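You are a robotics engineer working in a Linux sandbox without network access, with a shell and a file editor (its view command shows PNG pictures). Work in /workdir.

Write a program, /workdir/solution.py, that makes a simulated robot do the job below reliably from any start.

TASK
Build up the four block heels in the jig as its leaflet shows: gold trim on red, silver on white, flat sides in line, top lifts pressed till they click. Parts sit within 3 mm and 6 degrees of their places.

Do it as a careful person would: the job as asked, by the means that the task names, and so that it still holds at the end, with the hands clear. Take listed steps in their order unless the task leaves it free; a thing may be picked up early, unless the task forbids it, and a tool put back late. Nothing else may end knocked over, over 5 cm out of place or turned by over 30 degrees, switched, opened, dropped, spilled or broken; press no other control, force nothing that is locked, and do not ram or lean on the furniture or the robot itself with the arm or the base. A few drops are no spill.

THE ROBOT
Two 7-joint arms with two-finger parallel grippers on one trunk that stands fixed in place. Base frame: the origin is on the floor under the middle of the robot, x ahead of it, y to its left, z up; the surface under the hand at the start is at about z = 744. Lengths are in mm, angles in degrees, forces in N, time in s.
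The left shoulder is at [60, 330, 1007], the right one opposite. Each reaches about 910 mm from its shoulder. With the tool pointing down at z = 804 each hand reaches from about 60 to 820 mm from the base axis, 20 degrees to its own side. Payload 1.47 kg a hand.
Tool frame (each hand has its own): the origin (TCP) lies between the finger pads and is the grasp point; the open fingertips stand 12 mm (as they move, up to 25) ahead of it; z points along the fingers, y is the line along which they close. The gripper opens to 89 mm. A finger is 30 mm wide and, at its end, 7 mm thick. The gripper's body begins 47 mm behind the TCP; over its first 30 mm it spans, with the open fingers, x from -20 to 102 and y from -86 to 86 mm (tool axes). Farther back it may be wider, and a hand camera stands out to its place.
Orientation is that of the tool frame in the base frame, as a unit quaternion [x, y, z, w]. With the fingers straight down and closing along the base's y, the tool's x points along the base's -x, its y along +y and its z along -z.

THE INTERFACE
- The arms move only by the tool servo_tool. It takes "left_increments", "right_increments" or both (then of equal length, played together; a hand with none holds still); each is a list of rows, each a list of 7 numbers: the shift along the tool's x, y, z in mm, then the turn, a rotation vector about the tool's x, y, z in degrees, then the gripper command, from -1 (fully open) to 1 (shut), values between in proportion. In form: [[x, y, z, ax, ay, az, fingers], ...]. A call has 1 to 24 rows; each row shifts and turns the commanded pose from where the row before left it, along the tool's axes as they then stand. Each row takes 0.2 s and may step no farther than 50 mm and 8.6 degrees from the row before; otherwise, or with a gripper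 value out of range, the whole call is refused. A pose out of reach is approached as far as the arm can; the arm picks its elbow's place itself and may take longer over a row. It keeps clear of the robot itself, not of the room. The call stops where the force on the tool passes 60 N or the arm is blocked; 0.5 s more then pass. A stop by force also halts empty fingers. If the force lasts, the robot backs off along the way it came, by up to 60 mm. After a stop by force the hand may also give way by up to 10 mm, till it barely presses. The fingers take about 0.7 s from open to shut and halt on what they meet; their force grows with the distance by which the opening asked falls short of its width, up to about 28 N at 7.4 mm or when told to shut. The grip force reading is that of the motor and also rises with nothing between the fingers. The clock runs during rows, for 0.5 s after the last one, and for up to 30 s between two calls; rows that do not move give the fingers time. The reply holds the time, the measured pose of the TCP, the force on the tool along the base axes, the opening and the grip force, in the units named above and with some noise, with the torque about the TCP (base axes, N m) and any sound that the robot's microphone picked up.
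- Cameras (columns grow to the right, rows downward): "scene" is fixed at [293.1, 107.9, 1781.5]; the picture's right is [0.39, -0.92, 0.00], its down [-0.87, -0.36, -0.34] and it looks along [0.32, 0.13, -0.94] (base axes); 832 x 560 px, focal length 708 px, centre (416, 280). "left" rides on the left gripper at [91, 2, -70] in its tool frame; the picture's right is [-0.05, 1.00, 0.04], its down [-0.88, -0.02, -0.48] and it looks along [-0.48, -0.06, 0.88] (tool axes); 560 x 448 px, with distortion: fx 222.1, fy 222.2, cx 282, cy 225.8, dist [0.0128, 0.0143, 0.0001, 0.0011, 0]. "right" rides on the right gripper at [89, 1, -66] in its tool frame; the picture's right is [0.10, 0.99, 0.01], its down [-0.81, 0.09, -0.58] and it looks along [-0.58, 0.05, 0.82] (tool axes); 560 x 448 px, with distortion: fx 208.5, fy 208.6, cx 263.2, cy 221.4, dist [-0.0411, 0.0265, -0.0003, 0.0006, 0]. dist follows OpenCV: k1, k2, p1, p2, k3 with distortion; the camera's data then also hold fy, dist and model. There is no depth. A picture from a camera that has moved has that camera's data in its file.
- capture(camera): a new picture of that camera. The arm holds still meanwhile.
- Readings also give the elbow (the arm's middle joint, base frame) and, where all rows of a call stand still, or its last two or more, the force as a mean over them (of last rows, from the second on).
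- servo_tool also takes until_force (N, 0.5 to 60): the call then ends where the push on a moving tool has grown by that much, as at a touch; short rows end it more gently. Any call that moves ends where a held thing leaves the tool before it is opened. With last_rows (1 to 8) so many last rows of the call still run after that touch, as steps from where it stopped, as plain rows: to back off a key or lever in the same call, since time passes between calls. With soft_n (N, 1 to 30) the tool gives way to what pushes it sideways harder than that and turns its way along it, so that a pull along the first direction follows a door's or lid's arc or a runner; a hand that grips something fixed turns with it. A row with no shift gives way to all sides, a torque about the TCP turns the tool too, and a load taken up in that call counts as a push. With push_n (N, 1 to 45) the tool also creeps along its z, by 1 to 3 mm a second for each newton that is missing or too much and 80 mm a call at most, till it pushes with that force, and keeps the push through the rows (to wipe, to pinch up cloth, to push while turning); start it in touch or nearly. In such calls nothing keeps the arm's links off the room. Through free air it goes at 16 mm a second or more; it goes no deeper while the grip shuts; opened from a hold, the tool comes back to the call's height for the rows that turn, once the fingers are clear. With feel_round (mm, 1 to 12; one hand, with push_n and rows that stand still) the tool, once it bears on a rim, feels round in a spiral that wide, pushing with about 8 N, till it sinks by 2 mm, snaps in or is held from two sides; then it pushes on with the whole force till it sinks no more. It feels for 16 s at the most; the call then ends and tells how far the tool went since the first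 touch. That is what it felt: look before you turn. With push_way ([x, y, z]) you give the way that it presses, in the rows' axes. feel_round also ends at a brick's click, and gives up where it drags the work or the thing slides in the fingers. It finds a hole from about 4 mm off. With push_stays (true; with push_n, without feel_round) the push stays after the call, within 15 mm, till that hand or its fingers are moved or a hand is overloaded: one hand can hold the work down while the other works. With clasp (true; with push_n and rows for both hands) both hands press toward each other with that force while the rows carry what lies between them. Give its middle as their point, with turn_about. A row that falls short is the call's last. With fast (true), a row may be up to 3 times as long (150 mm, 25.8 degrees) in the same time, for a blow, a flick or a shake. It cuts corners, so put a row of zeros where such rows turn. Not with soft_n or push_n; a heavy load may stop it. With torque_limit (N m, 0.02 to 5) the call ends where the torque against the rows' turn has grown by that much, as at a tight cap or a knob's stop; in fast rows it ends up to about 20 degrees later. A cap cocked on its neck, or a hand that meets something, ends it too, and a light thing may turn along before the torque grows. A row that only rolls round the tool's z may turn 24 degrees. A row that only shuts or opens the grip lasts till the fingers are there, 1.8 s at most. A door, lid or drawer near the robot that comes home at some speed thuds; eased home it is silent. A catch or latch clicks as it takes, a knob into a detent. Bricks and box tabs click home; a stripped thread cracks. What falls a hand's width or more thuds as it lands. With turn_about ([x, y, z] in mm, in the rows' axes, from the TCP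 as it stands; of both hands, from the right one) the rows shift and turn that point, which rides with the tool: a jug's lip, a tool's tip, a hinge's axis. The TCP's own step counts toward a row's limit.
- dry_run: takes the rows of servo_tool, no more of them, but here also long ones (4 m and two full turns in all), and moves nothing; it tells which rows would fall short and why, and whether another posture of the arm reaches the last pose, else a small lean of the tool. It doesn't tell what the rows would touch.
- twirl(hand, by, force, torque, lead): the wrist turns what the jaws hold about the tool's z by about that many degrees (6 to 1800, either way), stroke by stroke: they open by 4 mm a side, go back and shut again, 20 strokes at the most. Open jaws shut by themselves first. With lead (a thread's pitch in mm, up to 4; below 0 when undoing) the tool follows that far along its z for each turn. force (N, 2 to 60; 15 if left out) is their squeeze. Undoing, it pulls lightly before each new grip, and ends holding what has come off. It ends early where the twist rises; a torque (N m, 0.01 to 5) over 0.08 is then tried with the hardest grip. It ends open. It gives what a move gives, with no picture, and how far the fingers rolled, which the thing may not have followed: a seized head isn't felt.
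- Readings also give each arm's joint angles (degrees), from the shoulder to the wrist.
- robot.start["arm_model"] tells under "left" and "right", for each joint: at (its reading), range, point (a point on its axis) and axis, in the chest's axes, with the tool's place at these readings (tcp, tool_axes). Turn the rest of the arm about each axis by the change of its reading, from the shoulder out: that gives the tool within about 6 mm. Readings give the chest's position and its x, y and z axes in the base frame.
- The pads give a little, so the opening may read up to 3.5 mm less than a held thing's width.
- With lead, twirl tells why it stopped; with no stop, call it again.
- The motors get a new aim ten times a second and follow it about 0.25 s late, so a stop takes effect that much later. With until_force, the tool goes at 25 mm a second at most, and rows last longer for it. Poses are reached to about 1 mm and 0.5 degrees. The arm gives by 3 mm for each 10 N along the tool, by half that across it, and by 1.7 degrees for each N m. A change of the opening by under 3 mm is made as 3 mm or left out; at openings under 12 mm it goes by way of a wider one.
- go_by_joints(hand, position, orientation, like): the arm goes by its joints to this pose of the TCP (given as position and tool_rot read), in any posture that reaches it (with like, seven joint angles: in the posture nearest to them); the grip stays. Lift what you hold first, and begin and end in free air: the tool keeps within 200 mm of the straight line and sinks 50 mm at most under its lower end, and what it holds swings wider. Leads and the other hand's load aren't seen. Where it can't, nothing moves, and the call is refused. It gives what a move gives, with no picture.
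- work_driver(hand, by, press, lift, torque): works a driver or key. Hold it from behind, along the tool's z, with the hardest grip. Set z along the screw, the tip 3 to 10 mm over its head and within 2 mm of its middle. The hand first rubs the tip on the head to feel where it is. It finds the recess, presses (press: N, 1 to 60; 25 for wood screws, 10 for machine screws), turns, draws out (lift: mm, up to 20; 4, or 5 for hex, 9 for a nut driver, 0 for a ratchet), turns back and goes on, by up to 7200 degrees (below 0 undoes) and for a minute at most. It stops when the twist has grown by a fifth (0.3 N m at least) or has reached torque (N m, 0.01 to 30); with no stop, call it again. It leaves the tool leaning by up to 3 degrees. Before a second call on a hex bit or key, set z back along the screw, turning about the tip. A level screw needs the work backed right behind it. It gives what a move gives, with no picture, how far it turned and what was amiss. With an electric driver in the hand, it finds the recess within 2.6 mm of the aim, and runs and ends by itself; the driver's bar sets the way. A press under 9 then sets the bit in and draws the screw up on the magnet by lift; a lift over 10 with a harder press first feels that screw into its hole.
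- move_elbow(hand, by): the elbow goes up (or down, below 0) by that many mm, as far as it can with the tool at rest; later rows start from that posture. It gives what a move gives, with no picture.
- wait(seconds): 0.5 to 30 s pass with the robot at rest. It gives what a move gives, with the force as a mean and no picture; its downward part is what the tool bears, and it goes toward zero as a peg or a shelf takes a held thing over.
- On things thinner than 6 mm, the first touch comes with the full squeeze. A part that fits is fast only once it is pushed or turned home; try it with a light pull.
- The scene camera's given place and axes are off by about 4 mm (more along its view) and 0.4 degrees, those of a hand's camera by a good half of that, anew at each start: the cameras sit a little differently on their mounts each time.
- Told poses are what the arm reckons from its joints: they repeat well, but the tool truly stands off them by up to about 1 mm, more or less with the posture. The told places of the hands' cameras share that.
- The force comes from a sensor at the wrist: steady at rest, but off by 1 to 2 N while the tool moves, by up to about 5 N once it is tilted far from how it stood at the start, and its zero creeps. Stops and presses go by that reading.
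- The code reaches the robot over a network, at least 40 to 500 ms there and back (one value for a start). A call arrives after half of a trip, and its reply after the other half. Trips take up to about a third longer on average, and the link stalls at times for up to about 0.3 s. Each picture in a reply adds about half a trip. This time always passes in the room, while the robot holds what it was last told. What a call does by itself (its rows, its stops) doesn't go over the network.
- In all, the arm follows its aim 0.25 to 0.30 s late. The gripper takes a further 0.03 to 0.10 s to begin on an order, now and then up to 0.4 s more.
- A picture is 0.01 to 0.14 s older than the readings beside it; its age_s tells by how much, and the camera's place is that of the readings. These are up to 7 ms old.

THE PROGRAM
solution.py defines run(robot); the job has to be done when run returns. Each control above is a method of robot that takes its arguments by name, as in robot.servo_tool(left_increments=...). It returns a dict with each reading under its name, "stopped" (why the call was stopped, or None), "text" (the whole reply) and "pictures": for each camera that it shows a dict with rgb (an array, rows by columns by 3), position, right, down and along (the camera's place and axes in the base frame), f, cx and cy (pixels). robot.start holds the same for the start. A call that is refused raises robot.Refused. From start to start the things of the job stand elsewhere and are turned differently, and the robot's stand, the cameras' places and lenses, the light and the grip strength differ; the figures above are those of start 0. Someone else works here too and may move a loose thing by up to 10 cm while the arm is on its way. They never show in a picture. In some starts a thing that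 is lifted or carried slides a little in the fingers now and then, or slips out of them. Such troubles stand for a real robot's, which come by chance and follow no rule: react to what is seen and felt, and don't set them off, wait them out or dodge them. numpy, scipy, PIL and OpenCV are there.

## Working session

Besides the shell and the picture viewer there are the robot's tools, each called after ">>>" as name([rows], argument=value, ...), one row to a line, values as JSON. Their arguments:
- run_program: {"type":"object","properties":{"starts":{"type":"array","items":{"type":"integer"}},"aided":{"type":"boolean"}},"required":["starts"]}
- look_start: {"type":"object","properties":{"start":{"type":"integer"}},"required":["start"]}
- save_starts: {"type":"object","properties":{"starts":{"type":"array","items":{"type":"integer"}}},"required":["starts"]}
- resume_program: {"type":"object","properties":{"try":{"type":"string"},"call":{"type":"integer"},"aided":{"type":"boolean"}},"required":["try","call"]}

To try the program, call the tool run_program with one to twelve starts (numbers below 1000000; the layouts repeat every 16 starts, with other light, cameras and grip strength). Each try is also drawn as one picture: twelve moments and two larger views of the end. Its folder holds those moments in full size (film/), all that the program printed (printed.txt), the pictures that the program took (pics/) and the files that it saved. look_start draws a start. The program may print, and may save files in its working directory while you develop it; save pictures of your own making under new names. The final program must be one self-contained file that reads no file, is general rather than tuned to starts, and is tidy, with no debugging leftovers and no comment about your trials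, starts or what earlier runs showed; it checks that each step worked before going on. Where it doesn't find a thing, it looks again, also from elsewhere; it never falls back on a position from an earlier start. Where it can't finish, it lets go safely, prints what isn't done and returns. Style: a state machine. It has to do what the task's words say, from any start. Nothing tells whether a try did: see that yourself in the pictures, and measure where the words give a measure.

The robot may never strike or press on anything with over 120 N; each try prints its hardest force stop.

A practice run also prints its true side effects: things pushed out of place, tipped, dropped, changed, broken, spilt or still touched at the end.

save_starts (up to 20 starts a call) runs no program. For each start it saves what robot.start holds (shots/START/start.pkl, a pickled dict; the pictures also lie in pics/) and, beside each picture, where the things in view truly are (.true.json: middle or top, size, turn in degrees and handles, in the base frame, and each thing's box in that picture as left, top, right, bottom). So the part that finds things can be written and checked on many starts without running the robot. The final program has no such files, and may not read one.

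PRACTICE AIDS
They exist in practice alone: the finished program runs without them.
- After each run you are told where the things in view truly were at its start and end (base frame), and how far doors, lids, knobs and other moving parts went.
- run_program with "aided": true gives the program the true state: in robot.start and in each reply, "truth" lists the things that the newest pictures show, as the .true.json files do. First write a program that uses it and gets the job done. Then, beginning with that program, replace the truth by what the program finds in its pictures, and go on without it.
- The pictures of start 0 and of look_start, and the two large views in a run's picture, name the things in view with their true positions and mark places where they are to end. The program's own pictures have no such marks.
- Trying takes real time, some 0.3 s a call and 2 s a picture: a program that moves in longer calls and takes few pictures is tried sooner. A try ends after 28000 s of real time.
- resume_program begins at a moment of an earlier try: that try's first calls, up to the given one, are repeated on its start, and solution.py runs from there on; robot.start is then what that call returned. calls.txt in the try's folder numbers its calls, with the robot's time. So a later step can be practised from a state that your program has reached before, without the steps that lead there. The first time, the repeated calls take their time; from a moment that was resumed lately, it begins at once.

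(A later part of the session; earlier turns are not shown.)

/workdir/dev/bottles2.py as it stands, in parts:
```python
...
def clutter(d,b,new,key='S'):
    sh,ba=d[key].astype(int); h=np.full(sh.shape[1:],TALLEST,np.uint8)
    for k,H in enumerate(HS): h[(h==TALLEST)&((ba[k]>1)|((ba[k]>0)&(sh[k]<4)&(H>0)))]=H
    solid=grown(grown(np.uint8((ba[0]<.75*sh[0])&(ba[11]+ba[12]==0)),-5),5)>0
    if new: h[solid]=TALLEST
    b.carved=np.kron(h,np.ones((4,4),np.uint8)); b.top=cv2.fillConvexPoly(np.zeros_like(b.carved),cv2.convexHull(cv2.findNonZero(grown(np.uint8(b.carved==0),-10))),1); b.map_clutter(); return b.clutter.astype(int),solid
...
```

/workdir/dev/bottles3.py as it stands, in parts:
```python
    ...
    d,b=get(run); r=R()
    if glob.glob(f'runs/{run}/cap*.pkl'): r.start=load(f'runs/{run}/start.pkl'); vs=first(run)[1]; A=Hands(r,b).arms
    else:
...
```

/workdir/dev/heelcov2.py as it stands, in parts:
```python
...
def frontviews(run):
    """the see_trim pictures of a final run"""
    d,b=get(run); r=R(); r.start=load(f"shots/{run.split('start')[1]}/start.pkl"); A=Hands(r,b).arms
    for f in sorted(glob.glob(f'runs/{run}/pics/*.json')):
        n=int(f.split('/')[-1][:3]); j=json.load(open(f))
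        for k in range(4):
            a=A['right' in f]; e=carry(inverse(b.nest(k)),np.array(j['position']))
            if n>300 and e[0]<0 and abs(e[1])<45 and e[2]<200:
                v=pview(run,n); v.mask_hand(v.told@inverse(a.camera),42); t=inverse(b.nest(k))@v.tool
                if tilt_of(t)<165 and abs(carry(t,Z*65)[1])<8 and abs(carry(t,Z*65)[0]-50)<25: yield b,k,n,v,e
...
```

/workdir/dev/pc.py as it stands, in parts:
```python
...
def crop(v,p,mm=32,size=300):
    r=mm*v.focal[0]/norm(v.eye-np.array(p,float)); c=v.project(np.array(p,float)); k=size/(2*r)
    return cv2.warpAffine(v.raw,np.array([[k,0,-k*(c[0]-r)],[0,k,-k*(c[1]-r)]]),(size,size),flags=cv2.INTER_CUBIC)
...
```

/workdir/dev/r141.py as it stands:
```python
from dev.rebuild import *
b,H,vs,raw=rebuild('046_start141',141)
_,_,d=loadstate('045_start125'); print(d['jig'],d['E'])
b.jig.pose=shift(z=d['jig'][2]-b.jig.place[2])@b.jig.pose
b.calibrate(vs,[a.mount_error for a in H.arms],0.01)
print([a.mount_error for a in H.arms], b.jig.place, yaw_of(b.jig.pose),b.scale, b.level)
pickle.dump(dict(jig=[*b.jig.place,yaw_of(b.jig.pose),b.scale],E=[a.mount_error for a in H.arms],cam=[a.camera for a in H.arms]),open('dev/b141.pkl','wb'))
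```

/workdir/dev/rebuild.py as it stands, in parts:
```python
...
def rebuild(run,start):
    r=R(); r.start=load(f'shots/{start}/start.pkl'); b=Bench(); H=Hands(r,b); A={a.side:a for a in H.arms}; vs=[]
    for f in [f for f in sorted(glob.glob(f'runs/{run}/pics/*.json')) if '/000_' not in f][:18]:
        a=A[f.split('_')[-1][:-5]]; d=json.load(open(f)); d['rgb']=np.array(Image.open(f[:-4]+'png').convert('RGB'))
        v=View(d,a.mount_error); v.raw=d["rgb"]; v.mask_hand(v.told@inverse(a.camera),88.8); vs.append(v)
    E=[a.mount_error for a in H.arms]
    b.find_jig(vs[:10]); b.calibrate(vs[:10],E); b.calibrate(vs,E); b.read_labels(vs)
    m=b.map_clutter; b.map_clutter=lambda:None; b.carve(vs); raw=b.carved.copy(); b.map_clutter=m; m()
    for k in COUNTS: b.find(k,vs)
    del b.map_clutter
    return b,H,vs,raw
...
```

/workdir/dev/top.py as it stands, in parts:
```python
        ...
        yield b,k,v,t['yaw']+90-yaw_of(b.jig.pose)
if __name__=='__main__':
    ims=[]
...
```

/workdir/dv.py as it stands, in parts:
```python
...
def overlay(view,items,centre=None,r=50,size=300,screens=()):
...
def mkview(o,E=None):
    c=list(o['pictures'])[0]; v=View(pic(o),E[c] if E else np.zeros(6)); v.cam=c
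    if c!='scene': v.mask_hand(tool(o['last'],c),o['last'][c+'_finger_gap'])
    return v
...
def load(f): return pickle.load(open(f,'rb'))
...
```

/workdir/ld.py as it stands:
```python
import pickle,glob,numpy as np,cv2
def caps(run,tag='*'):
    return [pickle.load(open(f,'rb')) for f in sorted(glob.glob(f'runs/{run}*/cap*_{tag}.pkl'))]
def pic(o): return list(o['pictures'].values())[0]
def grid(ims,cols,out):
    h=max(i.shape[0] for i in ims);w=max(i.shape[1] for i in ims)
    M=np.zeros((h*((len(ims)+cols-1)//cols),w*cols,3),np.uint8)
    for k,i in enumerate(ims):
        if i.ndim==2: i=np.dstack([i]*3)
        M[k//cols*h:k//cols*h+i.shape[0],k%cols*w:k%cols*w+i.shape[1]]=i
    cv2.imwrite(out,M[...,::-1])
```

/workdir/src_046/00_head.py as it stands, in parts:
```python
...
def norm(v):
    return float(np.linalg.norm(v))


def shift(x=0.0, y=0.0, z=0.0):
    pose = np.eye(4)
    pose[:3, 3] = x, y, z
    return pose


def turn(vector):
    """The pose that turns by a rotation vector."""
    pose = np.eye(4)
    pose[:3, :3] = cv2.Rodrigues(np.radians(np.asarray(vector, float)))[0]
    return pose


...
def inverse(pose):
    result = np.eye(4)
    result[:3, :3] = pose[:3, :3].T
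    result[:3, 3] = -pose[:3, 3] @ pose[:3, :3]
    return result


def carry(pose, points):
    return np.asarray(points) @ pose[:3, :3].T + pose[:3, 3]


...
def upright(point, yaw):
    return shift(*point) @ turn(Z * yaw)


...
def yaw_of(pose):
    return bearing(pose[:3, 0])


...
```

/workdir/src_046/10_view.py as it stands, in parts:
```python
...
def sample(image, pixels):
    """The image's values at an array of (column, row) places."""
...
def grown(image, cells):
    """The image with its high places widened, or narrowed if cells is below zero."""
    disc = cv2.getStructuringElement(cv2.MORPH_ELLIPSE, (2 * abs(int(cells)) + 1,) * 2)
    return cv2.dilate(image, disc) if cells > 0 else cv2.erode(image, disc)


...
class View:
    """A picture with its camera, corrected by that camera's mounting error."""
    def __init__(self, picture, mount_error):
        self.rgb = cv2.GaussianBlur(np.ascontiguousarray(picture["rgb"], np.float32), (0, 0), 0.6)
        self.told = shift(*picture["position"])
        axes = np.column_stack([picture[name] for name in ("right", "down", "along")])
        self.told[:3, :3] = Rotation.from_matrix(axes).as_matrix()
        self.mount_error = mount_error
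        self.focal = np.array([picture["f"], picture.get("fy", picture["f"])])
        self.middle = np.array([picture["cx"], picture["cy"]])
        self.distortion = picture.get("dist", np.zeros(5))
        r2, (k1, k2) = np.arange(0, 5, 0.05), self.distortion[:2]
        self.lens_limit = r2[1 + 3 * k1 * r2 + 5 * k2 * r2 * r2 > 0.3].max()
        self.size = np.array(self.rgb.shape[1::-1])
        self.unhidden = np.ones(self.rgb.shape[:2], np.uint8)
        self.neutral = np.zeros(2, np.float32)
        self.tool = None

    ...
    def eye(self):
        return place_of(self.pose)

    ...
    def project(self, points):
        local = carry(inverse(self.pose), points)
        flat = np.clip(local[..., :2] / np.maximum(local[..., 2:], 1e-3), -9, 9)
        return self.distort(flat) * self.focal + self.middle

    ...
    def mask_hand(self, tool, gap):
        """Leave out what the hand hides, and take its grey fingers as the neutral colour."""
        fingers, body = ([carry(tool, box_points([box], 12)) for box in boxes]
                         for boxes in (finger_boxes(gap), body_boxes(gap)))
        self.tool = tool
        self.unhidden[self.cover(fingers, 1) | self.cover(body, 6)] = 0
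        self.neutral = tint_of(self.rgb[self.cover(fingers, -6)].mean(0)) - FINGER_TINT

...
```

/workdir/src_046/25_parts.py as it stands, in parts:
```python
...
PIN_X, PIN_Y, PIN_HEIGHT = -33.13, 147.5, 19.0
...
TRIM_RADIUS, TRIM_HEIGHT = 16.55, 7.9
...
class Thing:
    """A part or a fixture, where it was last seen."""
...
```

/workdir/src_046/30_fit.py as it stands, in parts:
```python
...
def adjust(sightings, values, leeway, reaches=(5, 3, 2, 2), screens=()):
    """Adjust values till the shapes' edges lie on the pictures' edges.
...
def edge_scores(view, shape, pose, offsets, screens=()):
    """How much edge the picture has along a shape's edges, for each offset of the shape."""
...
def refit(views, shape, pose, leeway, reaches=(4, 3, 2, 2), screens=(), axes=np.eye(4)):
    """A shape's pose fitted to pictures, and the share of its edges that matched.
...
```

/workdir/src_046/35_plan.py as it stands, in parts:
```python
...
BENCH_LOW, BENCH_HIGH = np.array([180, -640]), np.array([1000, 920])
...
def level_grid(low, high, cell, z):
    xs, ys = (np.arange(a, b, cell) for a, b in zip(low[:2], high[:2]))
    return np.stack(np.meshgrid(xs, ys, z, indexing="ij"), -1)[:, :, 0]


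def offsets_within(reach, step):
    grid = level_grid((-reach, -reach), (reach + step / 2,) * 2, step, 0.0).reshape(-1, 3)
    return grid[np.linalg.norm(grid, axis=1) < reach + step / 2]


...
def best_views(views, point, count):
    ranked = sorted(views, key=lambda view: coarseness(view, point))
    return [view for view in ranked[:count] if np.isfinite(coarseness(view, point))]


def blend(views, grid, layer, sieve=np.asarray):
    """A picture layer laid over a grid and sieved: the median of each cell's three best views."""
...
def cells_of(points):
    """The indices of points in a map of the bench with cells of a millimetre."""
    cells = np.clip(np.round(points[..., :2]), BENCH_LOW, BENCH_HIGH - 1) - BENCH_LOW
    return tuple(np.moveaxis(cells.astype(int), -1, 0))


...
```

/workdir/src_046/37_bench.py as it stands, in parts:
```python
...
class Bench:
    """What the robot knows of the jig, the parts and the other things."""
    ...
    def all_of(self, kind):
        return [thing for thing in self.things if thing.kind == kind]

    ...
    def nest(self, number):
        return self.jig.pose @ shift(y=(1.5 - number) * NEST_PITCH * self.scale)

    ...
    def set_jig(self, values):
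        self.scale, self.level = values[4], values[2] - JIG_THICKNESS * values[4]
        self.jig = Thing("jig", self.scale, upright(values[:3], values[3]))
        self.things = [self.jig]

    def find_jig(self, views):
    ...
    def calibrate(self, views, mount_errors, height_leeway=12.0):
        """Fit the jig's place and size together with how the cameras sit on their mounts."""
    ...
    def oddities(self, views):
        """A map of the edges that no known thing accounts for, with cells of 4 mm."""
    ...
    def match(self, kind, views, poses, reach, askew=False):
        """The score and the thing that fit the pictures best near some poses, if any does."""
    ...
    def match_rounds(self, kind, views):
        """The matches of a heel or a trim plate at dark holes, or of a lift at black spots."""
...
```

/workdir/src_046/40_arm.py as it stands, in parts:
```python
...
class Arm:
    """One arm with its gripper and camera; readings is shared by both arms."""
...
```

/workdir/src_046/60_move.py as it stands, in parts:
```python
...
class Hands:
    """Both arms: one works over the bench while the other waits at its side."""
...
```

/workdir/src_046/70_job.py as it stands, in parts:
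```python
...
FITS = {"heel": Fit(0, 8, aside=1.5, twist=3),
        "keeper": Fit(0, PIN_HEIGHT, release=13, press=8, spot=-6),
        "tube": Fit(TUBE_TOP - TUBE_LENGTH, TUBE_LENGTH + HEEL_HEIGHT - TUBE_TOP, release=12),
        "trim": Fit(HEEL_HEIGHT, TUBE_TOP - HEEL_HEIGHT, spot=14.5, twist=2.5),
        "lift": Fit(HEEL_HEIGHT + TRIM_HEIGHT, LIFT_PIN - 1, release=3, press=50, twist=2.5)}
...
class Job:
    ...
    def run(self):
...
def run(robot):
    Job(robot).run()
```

View /workdir/v/a.png

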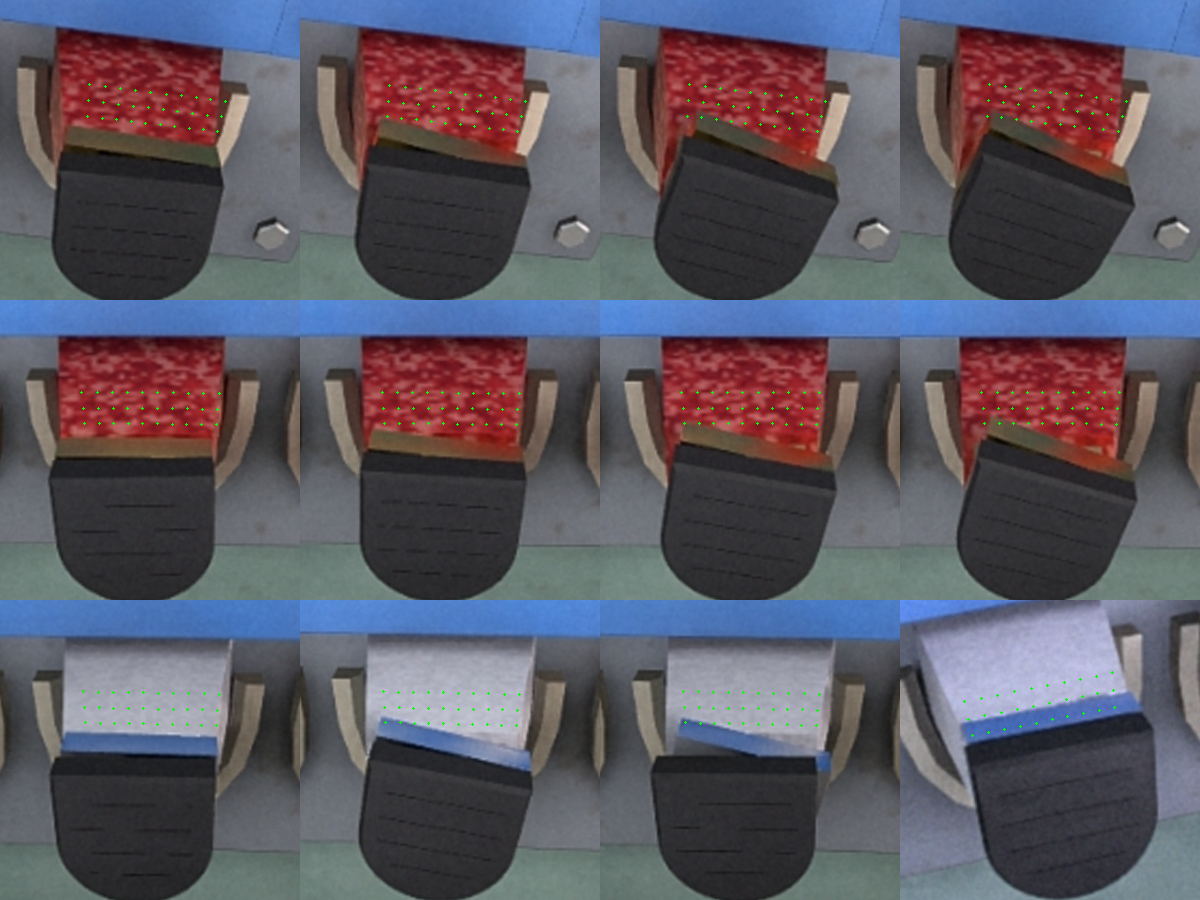

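```bash
cd /workdir && cat src/30_fit.py; cat >> dev/r141.py <<'E'
ims=[overlay(v,[b.jig.body],None,224,400) for v in vs[14:]+vs[10:12]]
cv2.imwrite('v/a.png',np.vstack([np.hstack(ims[i:i+3]) for i in range(0,len(ims),3)])[...,::-1])
E
python3 -m dev.r141
```

```text
# ---------------------------------------------- fitting shapes to pictures

def edge_pixels(view, shape, pose, screens=()):
    """A shape's visible edge points: their indices, pixels and normals in the picture."""
    eye = view.eye
    seen = shape.edges_seen(carry(inverse(pose), eye), view.focal[0])
    points = carry(pose, shape.edges[seen, 0])
    pixels = view.project(points)
    run = view.project(points + shape.edges[seen, 1] @ pose[:3, :3].T) - pixels
    keep = view.shows(pixels)
    keep &= np.linalg.norm(run, axis=1) > 0.3 * view.focal[0] / norm(place_of(pose) - eye)
    for other, other_pose in screens:
        back = inverse(other_pose)
        keep &= ~other.hides(carry(back, points), carry(back, eye), margin=0.8)
    return seen[keep], pixels[keep], unit(run[keep, ::-1] * [1, -1])


def find_edges(view, pixels, normals, reach):
    """How far along its normal each point's edge lies, and how clear that edge is."""
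    offsets = np.arange(-reach - 1.5, reach + 1.6, 0.5)
    line = pixels[:, None] + offsets[:, None] * normals[:, None]
    along = (normals[:, ::-1] * [1, -1])[:, None]
    profile = sum(sample(view.rgb, line + k * along) for k in (-1, 0, 1)) / 3
    slope = np.linalg.norm(profile[:, 2:] - profile[:, :-2], axis=2)
    before, here, after = slope[:, :-2], slope[:, 1:-1], slope[:, 2:]
    offsets = offsets[2:-2]
    merit = np.sqrt(here) * np.exp(-0.5 * (offsets / reach) ** 2)
    merit *= (here >= before) & (here > after)
    rows, best = np.arange(len(pixels)), merit.argmax(1)
    before, here, after = before[rows, best], here[rows, best], after[rows, best]
    fine = 0.25 * (after - before) / np.maximum(2 * here - before - after, 1e-6)
    clearness = np.clip((here - 3) / 9, 0, 1) * (merit[rows, best] > 0)
    return offsets[best] + np.clip(fine, -0.5, 0.5), clearness


def adjust(sightings, values, leeway, reaches=(5, 3, 2, 2), screens=()):
    """Adjust values till the shapes' edges lie on the pictures' edges.

    sightings(values) lists (view, shape, pose); leeway tells how far each value may be
    off.  Returns the values, and for each sighting the share of its edges that matched.
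    """
    first, leeway = np.array(values, float), np.asarray(leeway, float)
    values, shares = first.copy(), []
    for reach in reaches:
        matches = []
        for view, shape, pose in sightings(values):
            seen, pixels, normals = edge_pixels(view, shape, pose, screens)
            matches.append((seen, pixels, normals, *find_edges(view, pixels, normals, reach)))

        def travel(trial):
            return np.concatenate([
                ((view.project(carry(pose, shape.edges[seen, 0])) - pixels) * normals).sum(1)
                for (view, shape, pose), (seen, pixels, normals, _, _)
                in zip(sightings(trial), matches)])

        slopes = np.column_stack([travel(values + step) / 1e-5 for step in np.diag(leeway) * 1e-5])
        wanted = np.concatenate([match[3] for match in matches])
        clearness = np.concatenate([match[4] for match in matches])
        step = np.zeros(len(values))
        for width in np.geomspace(reach, 0.25 * reach, 5):
            weights = clearness / (1 + ((wanted - slopes @ step) / width) ** 2) ** 2
            step = np.linalg.solve((slopes.T * weights) @ slopes + np.eye(len(values)),
                                   slopes.T @ (weights * wanted) - (values - first) / leeway)
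        values += step * leeway
        matched = (np.abs(wanted - slopes @ step) < 1.0) * np.minimum(2 * clearness, 1)
        ends = np.cumsum([len(match[0]) for match in matches])[:-1]
        shares = [part.mean() if len(part) > 7 else np.nan for part in np.split(matched, ends)]
    sightings(values)
    return values, np.array(shares)


def edge_scores(view, shape, pose, offsets, screens=()):
    """How much edge the picture has along a shape's edges, for each offset of the shape."""
    _, pixels, normals = edge_pixels(view, shape, pose, screens)
    moves = view.project(place_of(pose) + offsets) - view.project(place_of(pose))
    places = np.clip(np.float32(pixels) + np.float32(moves[:, None]), 0, np.float32(view.size - 1))
    angles = np.round(np.arctan2(normals[:, 1], normals[:, 0]) * 2 * DIRECTIONS / math.pi)
    quarters, ways = np.divmod(angles, DIRECTIONS)
    places[..., 1] += ways * view.size[1]
    strengths = np.float32(sample(view.edge_maps.reshape(-1, view.size[0]), places)) - 128
    return strengths @ np.float32(1 - quarters % 2 * 2) / 127 / (len(pixels) + 5)


def refit(views, shape, pose, leeway, reaches=(4, 3, 2, 2), screens=(), axes=np.eye(4)):
    """A shape's pose fitted to pictures, and the share of its edges that matched.

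    leeway holds three shifts and three turns, along and about the given axes.
    """
    frame = moved_to(axes, place_of(pose))

    def posed(values):
        return frame @ shift(*values[:3]) @ turn(values[3:]) @ inverse(frame) @ pose

    values, shares = adjust(lambda trial: [(view, shape, posed(trial)) for view in views],
                            np.zeros(6), leeway, reaches, screens)
    shares = shares[np.isfinite(shares)]
    return posed(values), float(shares.mean()) if len(shares) else 0.0


def search(views, shape, poses, offsets, screens=()):
    """The poses, each at its best offset and with its score, the best first."""
    found = []
    for pose in poses:
        scores = np.mean([edge_scores(view, shape, pose, offsets, screens) for view in views], 0)
        found.append((scores.max(), shift(*offsets[scores.argmax()]) @ pose))
    return sorted(found, key=lambda item: -item[0])


def dark_spot(view, point, radius):
    """Where a hole lies near a point and level with it, and how dark it is against its rim."""
    spots = point + offsets_within(3.5, 0.15)
    patterns = offsets_within(0.8 * radius, radius / 4), circle(radius + 1.1, 0)
    inside, rim = (np.log(sample(view.light, view.project(spots[:, None] + pattern)) + 25)
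                   for pattern in patterns)
    best = (rim.mean(1) - inside.mean(1)).argmax()
    return spots[best], np.percentile(rim[best], 15) - np.percentile(inside[best], 15)
[np.float64(631.4593342686151), np.float64(81.35116173235754), np.float64(752.274997767914), -5.123176639675271, np.float64(1.1009502107304483)] [array([-1.81,  1.51, -0.28,  0.26,  0.1 ,  0.01]), array([-2.68, -2.44,  4.25,  0.08,  0.34, -0.12])]
[array([-1.62,  5.08, -4.8 ,  0.12,  0.06,  0.08]), array([-2.82,  1.4 , -2.92, -0.18,  0.03, -0.02])] [630.64  82.19 752.28] -5.194941687076743 1.100706490546395 739.179066947861
```

View /workdir/v/a.png

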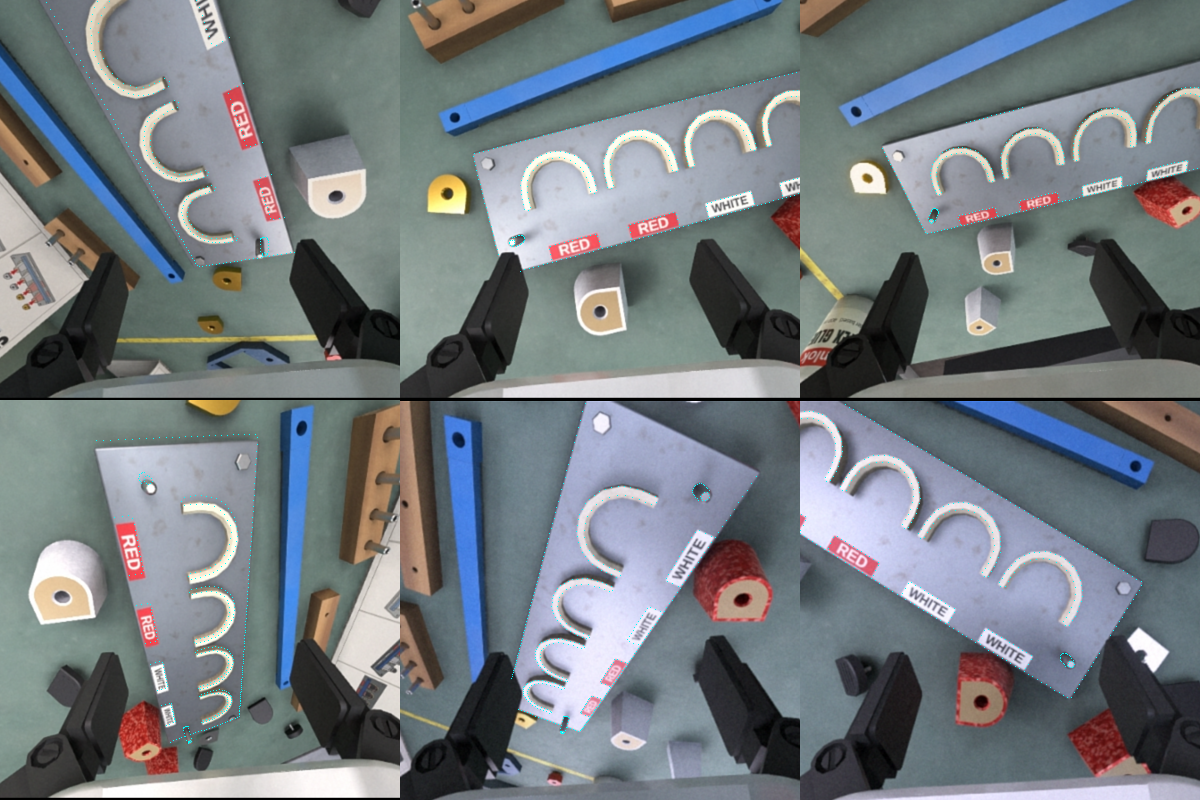

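```bash
cd /workdir; cat > dev/calib.py <<'E'
import dv
from dv import *
from dev.pc import *
import os
class R: pass
def surveyviews(run):
    E={'left':np.zeros(6),'right':np.zeros(6)}; vs=[]
    caps=sorted(glob.glob(f'runs/{run}/cap*.pkl'))
    if caps:
        for f in caps[:18]: vs.append(mkview(load(f),E))
        return vs,list(E.values())
    start=run.split('start')[1]
    r=R(); r.start=load(f'shots/{start}/start.pkl'); H=Hands(r,None); A={a.side:a for a in H.arms}
    fs=sorted([f for f in glob.glob(f'runs/{run}/pics/*.json') if '/000_' not in f],key=lambda f:int(os.path.basename(f).split('_')[0]))
    for f in fs[:18]:
        a=A[f.split('_')[-1][:-5]]; d=json.load(open(f)); d['rgb']=np.array(Image.open(f[:-4]+'png').convert('RGB'))
        v=View(d,E[a.side]); v.raw=d["rgb"]; v.mask_hand(v.told@inverse(a.camera),88.8); vs.append(v)
    return vs,list(E.values())
def scores(b,vs): return np.array([edge_scores(v,*b.jig.body,np.zeros((1,3)))[0] for v in vs])
def shares(b,vs):
    return adjust(lambda x:[(v,*b.jig.body) for v in vs],[0],[1],(2,))[1]
if __name__=='__main__':
    vs,E=surveyviews(sys.argv[1]); b=Bench(); t=time.time()
    b.find_jig(vs[:10]); print(b.jig.place,b.scale,time.time()-t); b.calibrate(vs[:10],E); print(b.jig.place,b.scale,E,time.time()-t); b.calibrate(vs,E);print(b.jig.place,b.scale,E,time.time()-t)
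    print(scores(b,vs)); print(shares(b,vs))
    J=[*b.jig.place,yaw_of(b.jig.pose),b.scale]; E0=np.array(E)
    for d in np.vstack([np.eye(3),-np.eye(3)])*4:
        b.set_jig(J); E[0][:]=E0[0]; E[1][:]=E0[1]; E[0][:3]+=d
        b.calibrate(vs,E); print(d,b.jig.place,b.scale,E,shares(b,vs)[10:],scores(b,vs)[10:])
E
python3 -m dev.calib 046_start141; ls shots | tr '\n' ' '; ls runs | tr '\n' ' ' | sed 's/_start/_/g'
```

```text
[633.97  79.37 745.95] 1.1 4.193495512008667
[631.5   80.96 748.37] 1.0993199770514255 [array([-0.03,  2.71, -1.21,  0.01, -0.01,  0.15]), array([ 0.37,  1.97,  1.8 ,  0.06, -0.21, -0.05])] 4.348480463027954
[630.47  81.97 753.68] 1.0994894190236657 [array([-1.29,  5.23, -5.98,  0.12,  0.06,  0.1 ]), array([-2.63,  2.08, -3.95, -0.16,  0.  , -0.01])] 4.655112981796265
[0.57 0.59 0.6  0.54 0.45 0.58 0.57 0.53 0.57 0.59 0.58 0.65 0.61 0.54 0.22 0.6  0.62 0.32]
[0.94 0.93 0.95 0.92 0.88 0.94 0.86 0.98 0.95 0.94 0.94 0.99 0.95 0.94 0.4  0.94 0.93 0.43]
[4. 0. 0.] [630.45  81.97 753.71] 1.0996056089808863 [array([-1.27,  5.27, -6.06,  0.12,  0.06,  0.1 ]), array([-2.67,  2.08, -4.04, -0.16,  0.01, -0.01])] [0.94 0.99 0.95 0.94 0.4  0.95 0.93 0.43] [0.58 0.65 0.61 0.54 0.22 0.6  0.62 0.31]
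[0. 4. 0.] [630.44  82.03 753.68] 1.0999239970759271 [array([-1.34,  5.34, -6.08,  0.12,  0.06,  0.09]), array([-2.69,  2.09, -4.08, -0.16,  0.01, -0.01])] [0.94 0.99 0.95 0.94 0.41 0.95 0.94 0.43] [0.58 0.65 0.61 0.54 0.22 0.6  0.62 0.31]
[0. 0. 4.] [630.45  82.02 753.67] 1.0998457328650753 [array([-1.35,  5.31, -6.04,  0.12,  0.06,  0.09]), array([-2.69,  2.07, -4.05, -0.16,  0.01, -0.01])] [0.94 0.99 0.94 0.93 0.41 0.95 0.94 0.43] [0.58 0.65 0.61 0.54 0.22 0.6  0.62 0.32]
[-4. -0. -0.] [630.44  82.03 753.68] 1.0999444626157067 [array([-1.36,  5.32, -6.07,  0.12,  0.06,  0.09]), array([-2.69,  2.08, -4.08, -0.16,  0.01, -0.01])] [0.94 0.99 0.95 0.93 0.41 0.95 0.94 0.43] [0.58 0.65 0.61 0.54 0.22 0.6  0.62 0.32]
[-0. -4. -0.] [630.45  81.98 753.7 ] 1.099582700660097 [array([-1.29,  5.25, -6.03,  0.12,  0.06,  0.1 ]), array([-2.66,  2.07, -4.02, -0.16,  0.01, -0.01])] [0.94 0.99 0.95 0.94 0.4  0.94 0.93 0.43] [0.58 0.65 0.61 0.54 0.22 0.6  0.62 0.31]
[-0. -0. -4.] [630.45  81.99 753.71] 1.0996979717258182 [array([-1.3 ,  5.28, -6.07,  0.12,  0.06,  0.1 ]), array([-2.67,  2.09, -4.05, -0.16,  0.01, -0.01])] [0.94 0.99 0.95 0.94 0.41 0.95 0.93 0.43] [0.58 0.65 0.61 0.54 0.22 0.6  0.62 0.31]
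0 1 10 100 101 102 103 104 105 106 107 108 109 11 110 111 112 113 114 115 116 117 118 119 12 120 121 122 123 124 125 126 127 128 129 13 130 131 132 133 14 141 143 15 16 17 18 19 2 20 21 22 23 24 25 26 27 28 29 3 30 31 32 33 34 35 36 37 38 39 4 40 41 42 43 44 45 46 47 48 49 5 50 51 52 53 54 55 6 7 8 9 002_1 003_0 006_0 007_0 008_0 009_0 010_0 011_0 011_1 011_2 011_3 011_4 011_5 011_6 011_7 012_3 012_5 013_3 014_3 015_3 016_3 016_5 017_0 017_1 017_2 017_6 017_7 017_9 018_0 018_10 018_11 018_4 018_8 018_9 019_10 019_12 019_13 019_14 019_15 019_9 020_11 020_5 020_6 021_1 021_12 021_4 021_9 022_9 023_9 024_10 024_13 024_14 024_31 025_18 025_19 025_23 025_24 025_47 026_16 026_21 026_22 026_27 026_28 026_33 026_36 026_41 026_42 026_45 027_50 027_51 027_52 027_53 027_54 027_55 028_55 029_55 030_55 031_55 032_55 033_56 033_57 033_58 033_59 034_100 034_101 034_102 034_103 034_104 034_105 034_106 034_107 034_108 034_109 035_101 035_107 035_108 035_62 035_63 035_64 035_65 035_66 035_67 035_72 036_66 037_65 038_110 038_111 038_112 038_113 038_114 038_115 038_116 038_117 038_118 038_119 038_120 038_121 039_122 039_123 039_124 039_125 039_126 039_127 039_128 039_129 039_130 039_131 039_132 039_133 043_130 044_126 045_123 045_124 045_125 045_126 045_127 045_130 046_134 046_135 046_136 046_137 046_138 046_139 046_140 046_141 046_142 046_143 046_144 046_145 
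```

```bash
cd /workdir && cat > t.py <<'E'
from dev.calib import *
vs,E=surveyviews(sys.argv[1]); b=Bench()
b.find_jig(vs[:10]); b.calibrate(vs[:10],E); J=[*b.jig.place,yaw_of(b.jig.pose),b.scale]; E0=np.array(E)
for k in (0,1):
    own=[v for v in vs if v.mount_error is E[k]]
    b.set_jig(J); E[0][:]=E0[0]; E[1][:]=E0[1]
    for it in range(5):
        b.calibrate(own,E); print(k,b.jig.place,round(yaw_of(b.jig.pose),2),round(b.scale,4),E[k],shares(b,own))
E
python3 t.py 046_start141
```

```text
0 [632.03  80.31 753.95] -5.3 1.0989 [-0.31  3.08 -6.68  0.08  0.08  0.17] [0.96 0.92 0.9  0.93 0.66 0.78 0.96 0.99 0.94 0.94]
0 [632.02  80.31 753.99] -5.3 1.0989 [-0.31  3.1  -6.73  0.08  0.08  0.17] [0.97 0.92 0.9  0.93 0.65 0.78 0.97 0.99 0.94 0.94]
0 [632.02  80.31 753.99] -5.3 1.0989 [-0.31  3.11 -6.73  0.08  0.08  0.17] [0.96 0.92 0.9  0.93 0.65 0.78 0.97 0.99 0.94 0.94]
0 [632.02  80.31 753.99] -5.3 1.0989 [-0.31  3.1  -6.73  0.08  0.08  0.17] [0.97 0.92 0.9  0.93 0.66 0.78 0.97 0.99 0.94 0.95]
0 [632.02  80.31 753.99] -5.3 1.0989 [-0.31  3.11 -6.73  0.08  0.08  0.17] [0.97 0.92 0.9  0.93 0.65 0.78 0.97 0.99 0.94 0.94]
1 [630.24  82.01 753.43] -5.14 1.1001 [-2.71  2.08 -3.82 -0.16  0.02 -0.07] [0.96 0.98 0.95 0.92 0.96 0.99 0.95 0.93]
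1 [630.23  82.02 753.47] -5.14 1.1002 [-2.74  2.08 -3.91 -0.16  0.03 -0.07] [0.95 0.98 0.95 0.92 0.96 0.99 0.95 0.93]
1 [630.23  82.01 753.47] -5.14 1.1002 [-2.74  2.08 -3.9  -0.16  0.03 -0.07] [0.95 0.98 0.95 0.92 0.96 0.99 0.95 0.93]
1 [630.23  82.01 753.47] -5.15 1.1002 [-2.74  2.08 -3.9  -0.16  0.03 -0.07] [0.95 0.98 0.95 0.92 0.96 0.99 0.95 0.93]
1 [630.23  82.01 753.47] -5.14 1.1002 [-2.74  2.08 -3.9  -0.16  0.03 -0.07] [0.95 0.98 0.95 0.92 0.96 0.99 0.95 0.93]
```

>>> save_starts(starts=[134,135,136,137,138,139,140,142,144,145])

```text
shots/134: start.pkl, pics/000_scene.true.json, pics/000_right.true.json, pics/000_left.true.json
shots/135: start.pkl, pics/000_scene.true.json, pics/000_right.true.json, pics/000_left.true.json
shots/136: start.pkl, pics/000_scene.true.json, pics/000_right.true.json, pics/000_left.true.json
shots/137: start.pkl, pics/000_scene.true.json, pics/000_right.true.json, pics/000_left.true.json
shots/138: start.pkl, pics/000_scene.true.json, pics/000_right.true.json, pics/000_left.true.json
shots/139: start.pkl, pics/000_scene.true.json, pics/000_right.true.json, pics/000_left.true.json
shots/140: start.pkl, pics/000_scene.true.json, pics/000_right.true.json, pics/000_left.true.json
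shots/142: start.pkl, pics/000_scene.true.json, pics/000_right.true.json, pics/000_left.true.json
shots/144: start.pkl, pics/000_scene.true.json, pics/000_right.true.json, pics/000_left.true.json
shots/145: start.pkl, pics/000_scene.true.json, pics/000_right.true.json, pics/000_left.true.json
```

```bash
cd /workdir
cat > t.py <<'E'
from dev.rebuild import *
b,H,vs,raw=rebuild('046_start143',143)
for t in b.things: print(t.kind,t.place,t.colour)
p=np.array([644,-402,b.level+4]); print(b.top[cells_of(p)],b.clutter[cells_of(p)],raw[cells_of(p)],grown(b.clutter,-30)[cells_of(p)],BENCH_LOW,BENCH_HIGH)
bv=best_views(vs,p,5); print([vs.index(v) for v in bv])
pose=upright((644,-402,b.level),152+90); th=Thing('trim',b.scale,pose)
print(b.match('trim',vs,[pose@turn(Z*y) for y in range(0,360,15)],4))
f,sh=refit(bv,th.shape,pose,(3,3,.5,.1,.1,10),(3,2,2)); print(sh,[edge_scores(v,th.shape,f,np.zeros((1,3))) for v in bv])
grid = level_grid(BENCH_LOW, BENCH_HIGH, 2, b.level + 8 * b.scale); marks=blend(vs, grid, lambda view: view.shade, holes)
d=np.linalg.norm((grid-p)[...,:2],axis=2); print(marks[d<5].max())
ims=[overlay(v,[(th.shape,f)],p,40,300) for v in bv]+[cv2.resize(cv2.applyColorMap(m,cv2.COLORMAP_JET)*(0.55+0.45*b.top[...,None]),(450,300))[::-1,::-1,::-1].astype(np.uint8) for m in (raw,)]
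cv2.imwrite('v/a.png',np.hstack(ims)[...,::-1])
E
python3 t.py; cat src/35_plan.py
```

```text
jig [675.69  -0.44 751.91] None
tube rack [767.04 219.83 740.5 ] None
tube [742.4  179.99 745.14] None
tube [758.83 206.55 745.13] None
tube [775.26 233.11 745.11] None
tube [791.69 259.67 745.09] None
lift rack [852.06 -89.76 739.95] None
keeper [784.6  -78.26 740.09] None
heel [567.88 -81.85 740.34] red
heel [603.   244.45 739.95] red
heel [ 663.68 -289.25  740.48] white
heel [431.8  104.42 739.72] white
trim [572.17 114.1  740.38] gold
trim [780.26 390.56 739.86] gold
trim [ 404.02 -218.67  740.32] silver
lift [ 764.29 -292.74  749.78] None
lift [ 694.3  -233.54  749.91] None
lift [ 893.73 -184.84  749.87] None
lift [ 477.98 -181.7   749.7 ] None
1 18 40 0 [ 180 -640] [1000  920]
[7, 6, 17]
None
0.7038730978965759 [array([0.48], dtype=float32), array([0.36], dtype=float32), array([0.15], dtype=float32)]
0.82850766


# ------------------------------------------------- the bench seen from above

BENCH_LOW, BENCH_HIGH = np.array([180, -640]), np.array([1000, 920])
ROUGH_LEVEL, TALLEST, BOTTLE_HEIGHT, CAP_HEIGHT = 744.0, 250, 190, 155


def level_grid(low, high, cell, z):
    xs, ys = (np.arange(a, b, cell) for a, b in zip(low[:2], high[:2]))
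    return np.stack(np.meshgrid(xs, ys, z, indexing="ij"), -1)[:, :, 0]


def offsets_within(reach, step):
    grid = level_grid((-reach, -reach), (reach + step / 2,) * 2, step, 0.0).reshape(-1, 3)
    return grid[np.linalg.norm(grid, axis=1) < reach + step / 2]


def coarseness(view, points):
    """How coarsely a view shows level things at the points; infinite where it does not."""
    sight = view.eye - points
    return np.where(view.shows(view.project(points), 8),
                    (sight * sight).sum(-1) / np.maximum(sight[..., 2], 1), np.inf)


def best_views(views, point, count):
    ranked = sorted(views, key=lambda view: coarseness(view, point))
    return [view for view in ranked[:count] if np.isfinite(coarseness(view, point))]


def blend(views, grid, layer, sieve=np.asarray):
    """A picture layer laid over a grid and sieved: the median of each cell's three best views."""
    ranks = np.full((3,) + grid.shape[:2], np.inf, np.float32)
    values = np.zeros_like(ranks)
    for view in views:
        rank = coarseness(view, grid)
        value = sieve(sample(np.float32(layer(view)), view.project(grid)))
        for kept_rank, kept_value in zip(ranks, values):
            better = rank < kept_rank
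            kept_rank[better], rank[better] = rank[better], kept_rank[better]
            kept_value[better], value[better] = value[better], kept_value[better]
    return np.median(np.where(np.isfinite(ranks), values, values[0]), 0)


def ring(image, radius):
    """Twelve values from a ring round each cell, the lowest first."""
    steps = np.round(circle(radius, 0, corners=12)[:, :2]).astype(int)
    return np.sort([np.roll(image, step, (0, 1)) for step in steps], 0)


def holes(shade):
    """How much each cell of 2 mm looks like the hole in a heel or a trim plate."""
    shade = cv2.blur(shade, (3, 3))
    return ring(shade, 5)[1] - shade


def blots(blackness):
    """How much each cell of 2 mm looks like the middle of a top lift."""
    blackness = cv2.blur(blackness, (3, 3))
    return np.minimum(ring(blackness, 4)[1], blackness) - ring(blackness, 14)[7]


def peaks(score, apart, count, least):
    """The grid indices of the highest peaks that lie some cells apart."""
    score, found = score.copy(), []
    while len(found) < count and score.max() > least:
        row, column = np.unravel_index(score.argmax(), score.shape)
        found.append((row, column))
        cv2.circle(score, (int(column), int(row)), round(apart), least, -1)
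    return found


def oblongs(image, grid, length, width, count):
    """The poses of the oblongs (long along y) that stand out most from their surroundings."""
    cell = grid[1, 0, 0] - grid[0, 0, 0]
    span = np.arange(-round(0.62 * length / cell), round(0.62 * length / cell) + 1) * cell
    offsets = np.stack(np.meshgrid(span, span, 0, indexing="ij"), -1)[:, :, 0]
    best, turns = np.zeros((2,) + image.shape, np.float32)
    for yaw in range(-90, 90, 2):
        outside = (np.abs(carry(turn(-Z * yaw), offsets))[..., :2] - (width / 2, length / 2)).max(2)
        inner, rim = np.clip(0.5 - outside / cell, 0, 1), 1.0 * (np.abs(outside - 14) < 10)
        score = cv2.filter2D(image, -1, inner / inner.sum() - rim / rim.sum(),
                             borderType=cv2.BORDER_REPLICATE)
        turns[score > best], best = yaw, np.maximum(best, score)
    return [upright(grid[at], turns[at]) for at in peaks(best, 0.4 * length / cell, count, 0.2)]


def cells_of(points):
    """The indices of points in a map of the bench with cells of a millimetre."""
    cells = np.clip(np.round(points[..., :2]), BENCH_LOW, BENCH_HIGH - 1) - BENCH_LOW
    return tuple(np.moveaxis(cells.astype(int), -1, 0))


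def heights_of(things, level):
    """A map of how high the things stand above the bench."""
    heights = np.zeros(BENCH_HIGH - BENCH_LOW, np.uint8)
    for thing in things:
        corners = thing.corners
        feet = level_grid(np.floor(corners.min(0)), corners.max(0), 1, level).reshape(-1, 3)
        tops = thing.shape.exits(*(carry(inverse(thing.pose), feet + Z * z) for z in (0, TALLEST)))
        heights[cells_of(feet)] = np.maximum(heights[cells_of(feet)], np.round(tops * TALLEST))
    return heights


class Relief:
    """What stands on the bench, for telling how much room the hand has."""

    MARGINS = np.array([-1, 0, 1, 2, 3, 5, 8, 12, 18, 26, 36])

    def __init__(self, heights, level):
        self.level = level
        layers = itertools.accumulate(np.diff(self.MARGINS[1:]), grown, initial=heights)
        self.layers = np.stack(list(layers), -1)

    def room(self, points):
        """How far a cloud of points is from anything as high as they are; -1 if inside it."""
        free = self.layers[cells_of(points)] < points[..., 2:] - self.level
        return self.MARGINS[free.all(-2).sum(-1)]
```

View /workdir/v/a.png

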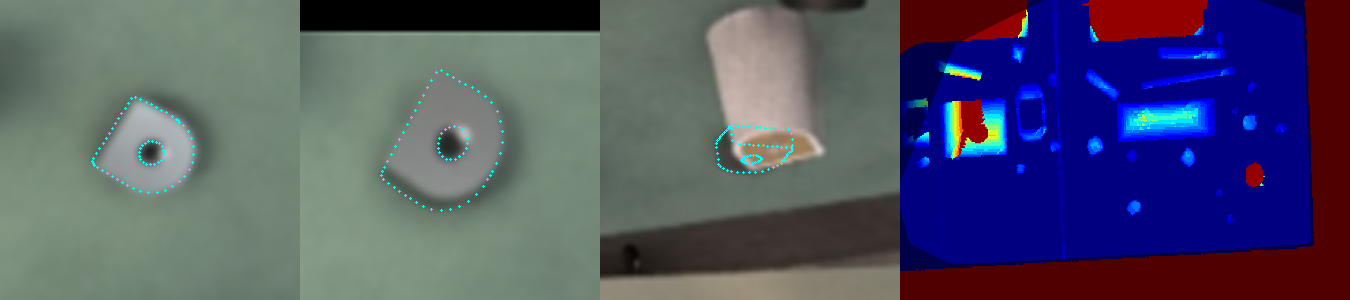

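```bash
cd /workdir; cat > t.py <<'E'
from dev.rebuild import *
import os
run='046_start143'
b,H,vs,raw=rebuild(run,143); A={a.side:a for a in H.arms}
b.usual_oddities=b.oddities(vs); del vs
fs=sorted(glob.glob(f'runs/{run}/pics/*.json'),key=lambda f:int(os.path.basename(f).split('_')[0]))
def V(f):
    a=A[f.split('_')[-1][:-5]]; d=json.load(open(f)); d['rgb']=np.array(Image.open(f[:-4]+'png').convert('RGB'))
    v=View(d,a.mount_error); v.raw=d["rgb"]; v.mask_hand(v.told@inverse(a.camera),50); v.f=os.path.basename(f); return v
hi=[f for f in fs[21:] if json.load(open(f))['position'][2]>1080]
print(len(fs),len(hi),[os.path.basename(f) for f in fs if f not in hi][-6:],hi[0])
p=np.array([644,-402,b.level+4]); pose=upright((644,-402,b.level),152+90); th=Thing('trim',b.scale,pose)
ims=[]
for k in range(4):
    vs=[V(f) for f in hi[10*k:10*k+10]]
    bv=best_views(vs,p,5); print([v.f for v in bv],[v.eye for v in bv],vs[-1].focal)
    if bv:
        print(b.match('trim',vs,[pose@turn(Z*y) for y in range(0,360,15)],4))
        f,sh=refit(bv,th.shape,pose,(3,3,.5,.1,.1,10),(3,2,2)); print(sh,[edge_scores(v,th.shape,f,np.zeros((1,3))) for v in bv])
        ims+=[overlay(v,[(th.shape,f)],p,40,200) for v in bv]
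    grid = level_grid(BENCH_LOW, BENCH_HIGH, 4, b.level); d=np.linalg.norm((grid-p)[...,:2],axis=2)
    print('odd',b.oddities(vs)[d<10].max(),b.usual_oddities[d<10].max())
cv2.imwrite('v/a.png',np.hstack(ims)[...,::-1])
E
python3 t.py
```

```text
196 100 ['401_left.json', '409_right.json', '411_right.json', '416_right.json', '421_right.json', '429_right.json'] runs/046_start143/pics/435_left.json
['452_right.json', '450_right.json', '454_right.json'] [array([ 739.69, -317.9 , 1125.91]), array([ 449.86, -316.41, 1125.69]), array([ 738.58,  -76.38, 1125.6 ])] [252.9 252.8]
(np.float32(0.3935536), <dv.Thing object at 0x7f7fb8219f60>)
0.7310957908630371 [array([0.47], dtype=float32), array([0.34], dtype=float32), array([0.35], dtype=float32)]
odd 0.5422658 0.4775072
['477_right.json', '479_right.json'] [array([ 670.13, -407.88, 1126.01]), array([ 669.86, -168.03, 1125.7 ])] [252.9 252.8]
(np.float32(0.54168445), <dv.Thing object at 0x7f7fb8219f60>)
0.8194444179534912 [array([0.64], dtype=float32), array([0.44], dtype=float32)]
odd 0.5789422 0.4775072
['500_right.json'] [array([ 479.94, -226.71, 1126.6 ])] [252.9 252.8]
None
0.6760686039924622 [array([0.36], dtype=float32)]
odd 0.46029645 0.4775072
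['528_right.json', '530_right.json'] [array([ 695.49, -277.39, 1126.21]), array([ 693.57,  -36.24, 1126.6 ])] [252.9 252.8]
(np.float32(0.4472173), <dv.Thing object at 0x7f7fb8219f60>)
0.8489010334014893 [array([0.57], dtype=float32), array([0.32], dtype=float32)]
odd 0.44508487 0.4775072
```

```bash
cd /workdir && cat > t2.py <<'E'
from dev.rebuild import *
import os
run='046_start143'
b,H,vs,raw=rebuild(run,143); A={a.side:a for a in H.arms}
p=np.array([644,-402,b.level+4]); pose=upright((644,-402,b.level),152+90); th=Thing('trim',b.scale,pose)
def hue(t,vs):
    face = carry(t.pose, offsets_within(12, 1) + Z * TRIM_HEIGHT * b.scale)
    return [round(-np.percentile(sample(view.blueness, view.project(face)), 5),2) for view in best_views(vs, face.mean(0), 5)]
print('first',hue(th,vs),[v.neutral for v in best_views(vs,p,5)],[hue(t,vs) for t in b.all_of('trim')])
print([(round(s,2),t.place,t.colour) for s,t in filter(None,b.match_rounds('trim',vs))])
del vs
fs=sorted(glob.glob(f'runs/{run}/pics/*.json'),key=lambda f:int(os.path.basename(f).split('_')[0]))
def V(f):
    a=A[f.split('_')[-1][:-5]]; d=json.load(open(f)); d['rgb']=np.array(Image.open(f[:-4]+'png').convert('RGB'))
    v=View(d,a.mount_error); v.raw=d["rgb"]; v.mask_hand(v.told@inverse(a.camera),41); v.f=os.path.basename(f); return v
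hi=[f for f in fs[21:] if json.load(open(f))['position'][2]>1080]
for kind in ('heel','tube','trim'):
    for k,t in enumerate(b.all_of(kind)): t.pose=b.nest(k)@shift(z=FITS[kind].seat*b.scale)
b.all_of('keeper')[0].pose=b.jig.pose@shift(PIN_X*b.scale)
vs=[V(f) for f in hi[:10]]
print('sweep',hue(th,vs),[v.neutral for v in best_views(vs,p,5)])
print([(round(s,2),t.place,t.colour) for s,t in filter(None,b.match_rounds('trim',vs))])
cv2.imwrite('v/a.png',np.hstack([crop(v,p) for v in best_views(vs,p,5)])[...,::-1])
E
python3 t2.py
```

```text
first [np.float32(-0.08), np.float32(-0.06), np.float32(0.45)] [array([-0.01,  0.05], dtype=float32), array([-0.04,  0.03], dtype=float32), array([-0.06,  0.06], dtype=float32)] [[np.float32(1.43), np.float32(1.43), np.float32(1.68), np.float32(1.42), np.float32(1.0)], [np.float32(1.1), np.float32(1.38), np.float32(1.15), np.float32(1.45), np.float32(1.2)], [np.float32(0.02), np.float32(-0.09), np.float32(0.02), np.float32(-0.02), np.float32(0.0)]]
[]
sweep [np.float32(-0.06), np.float32(-0.04), np.float32(-0.06)] [array([0.01, 0.04], dtype=float32), array([-0.04,  0.02], dtype=float32), array([-0.  ,  0.05], dtype=float32)]
[(np.float32(0.39), array([ 643.82, -401.8 ,  740.23]), 'silver')]
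```

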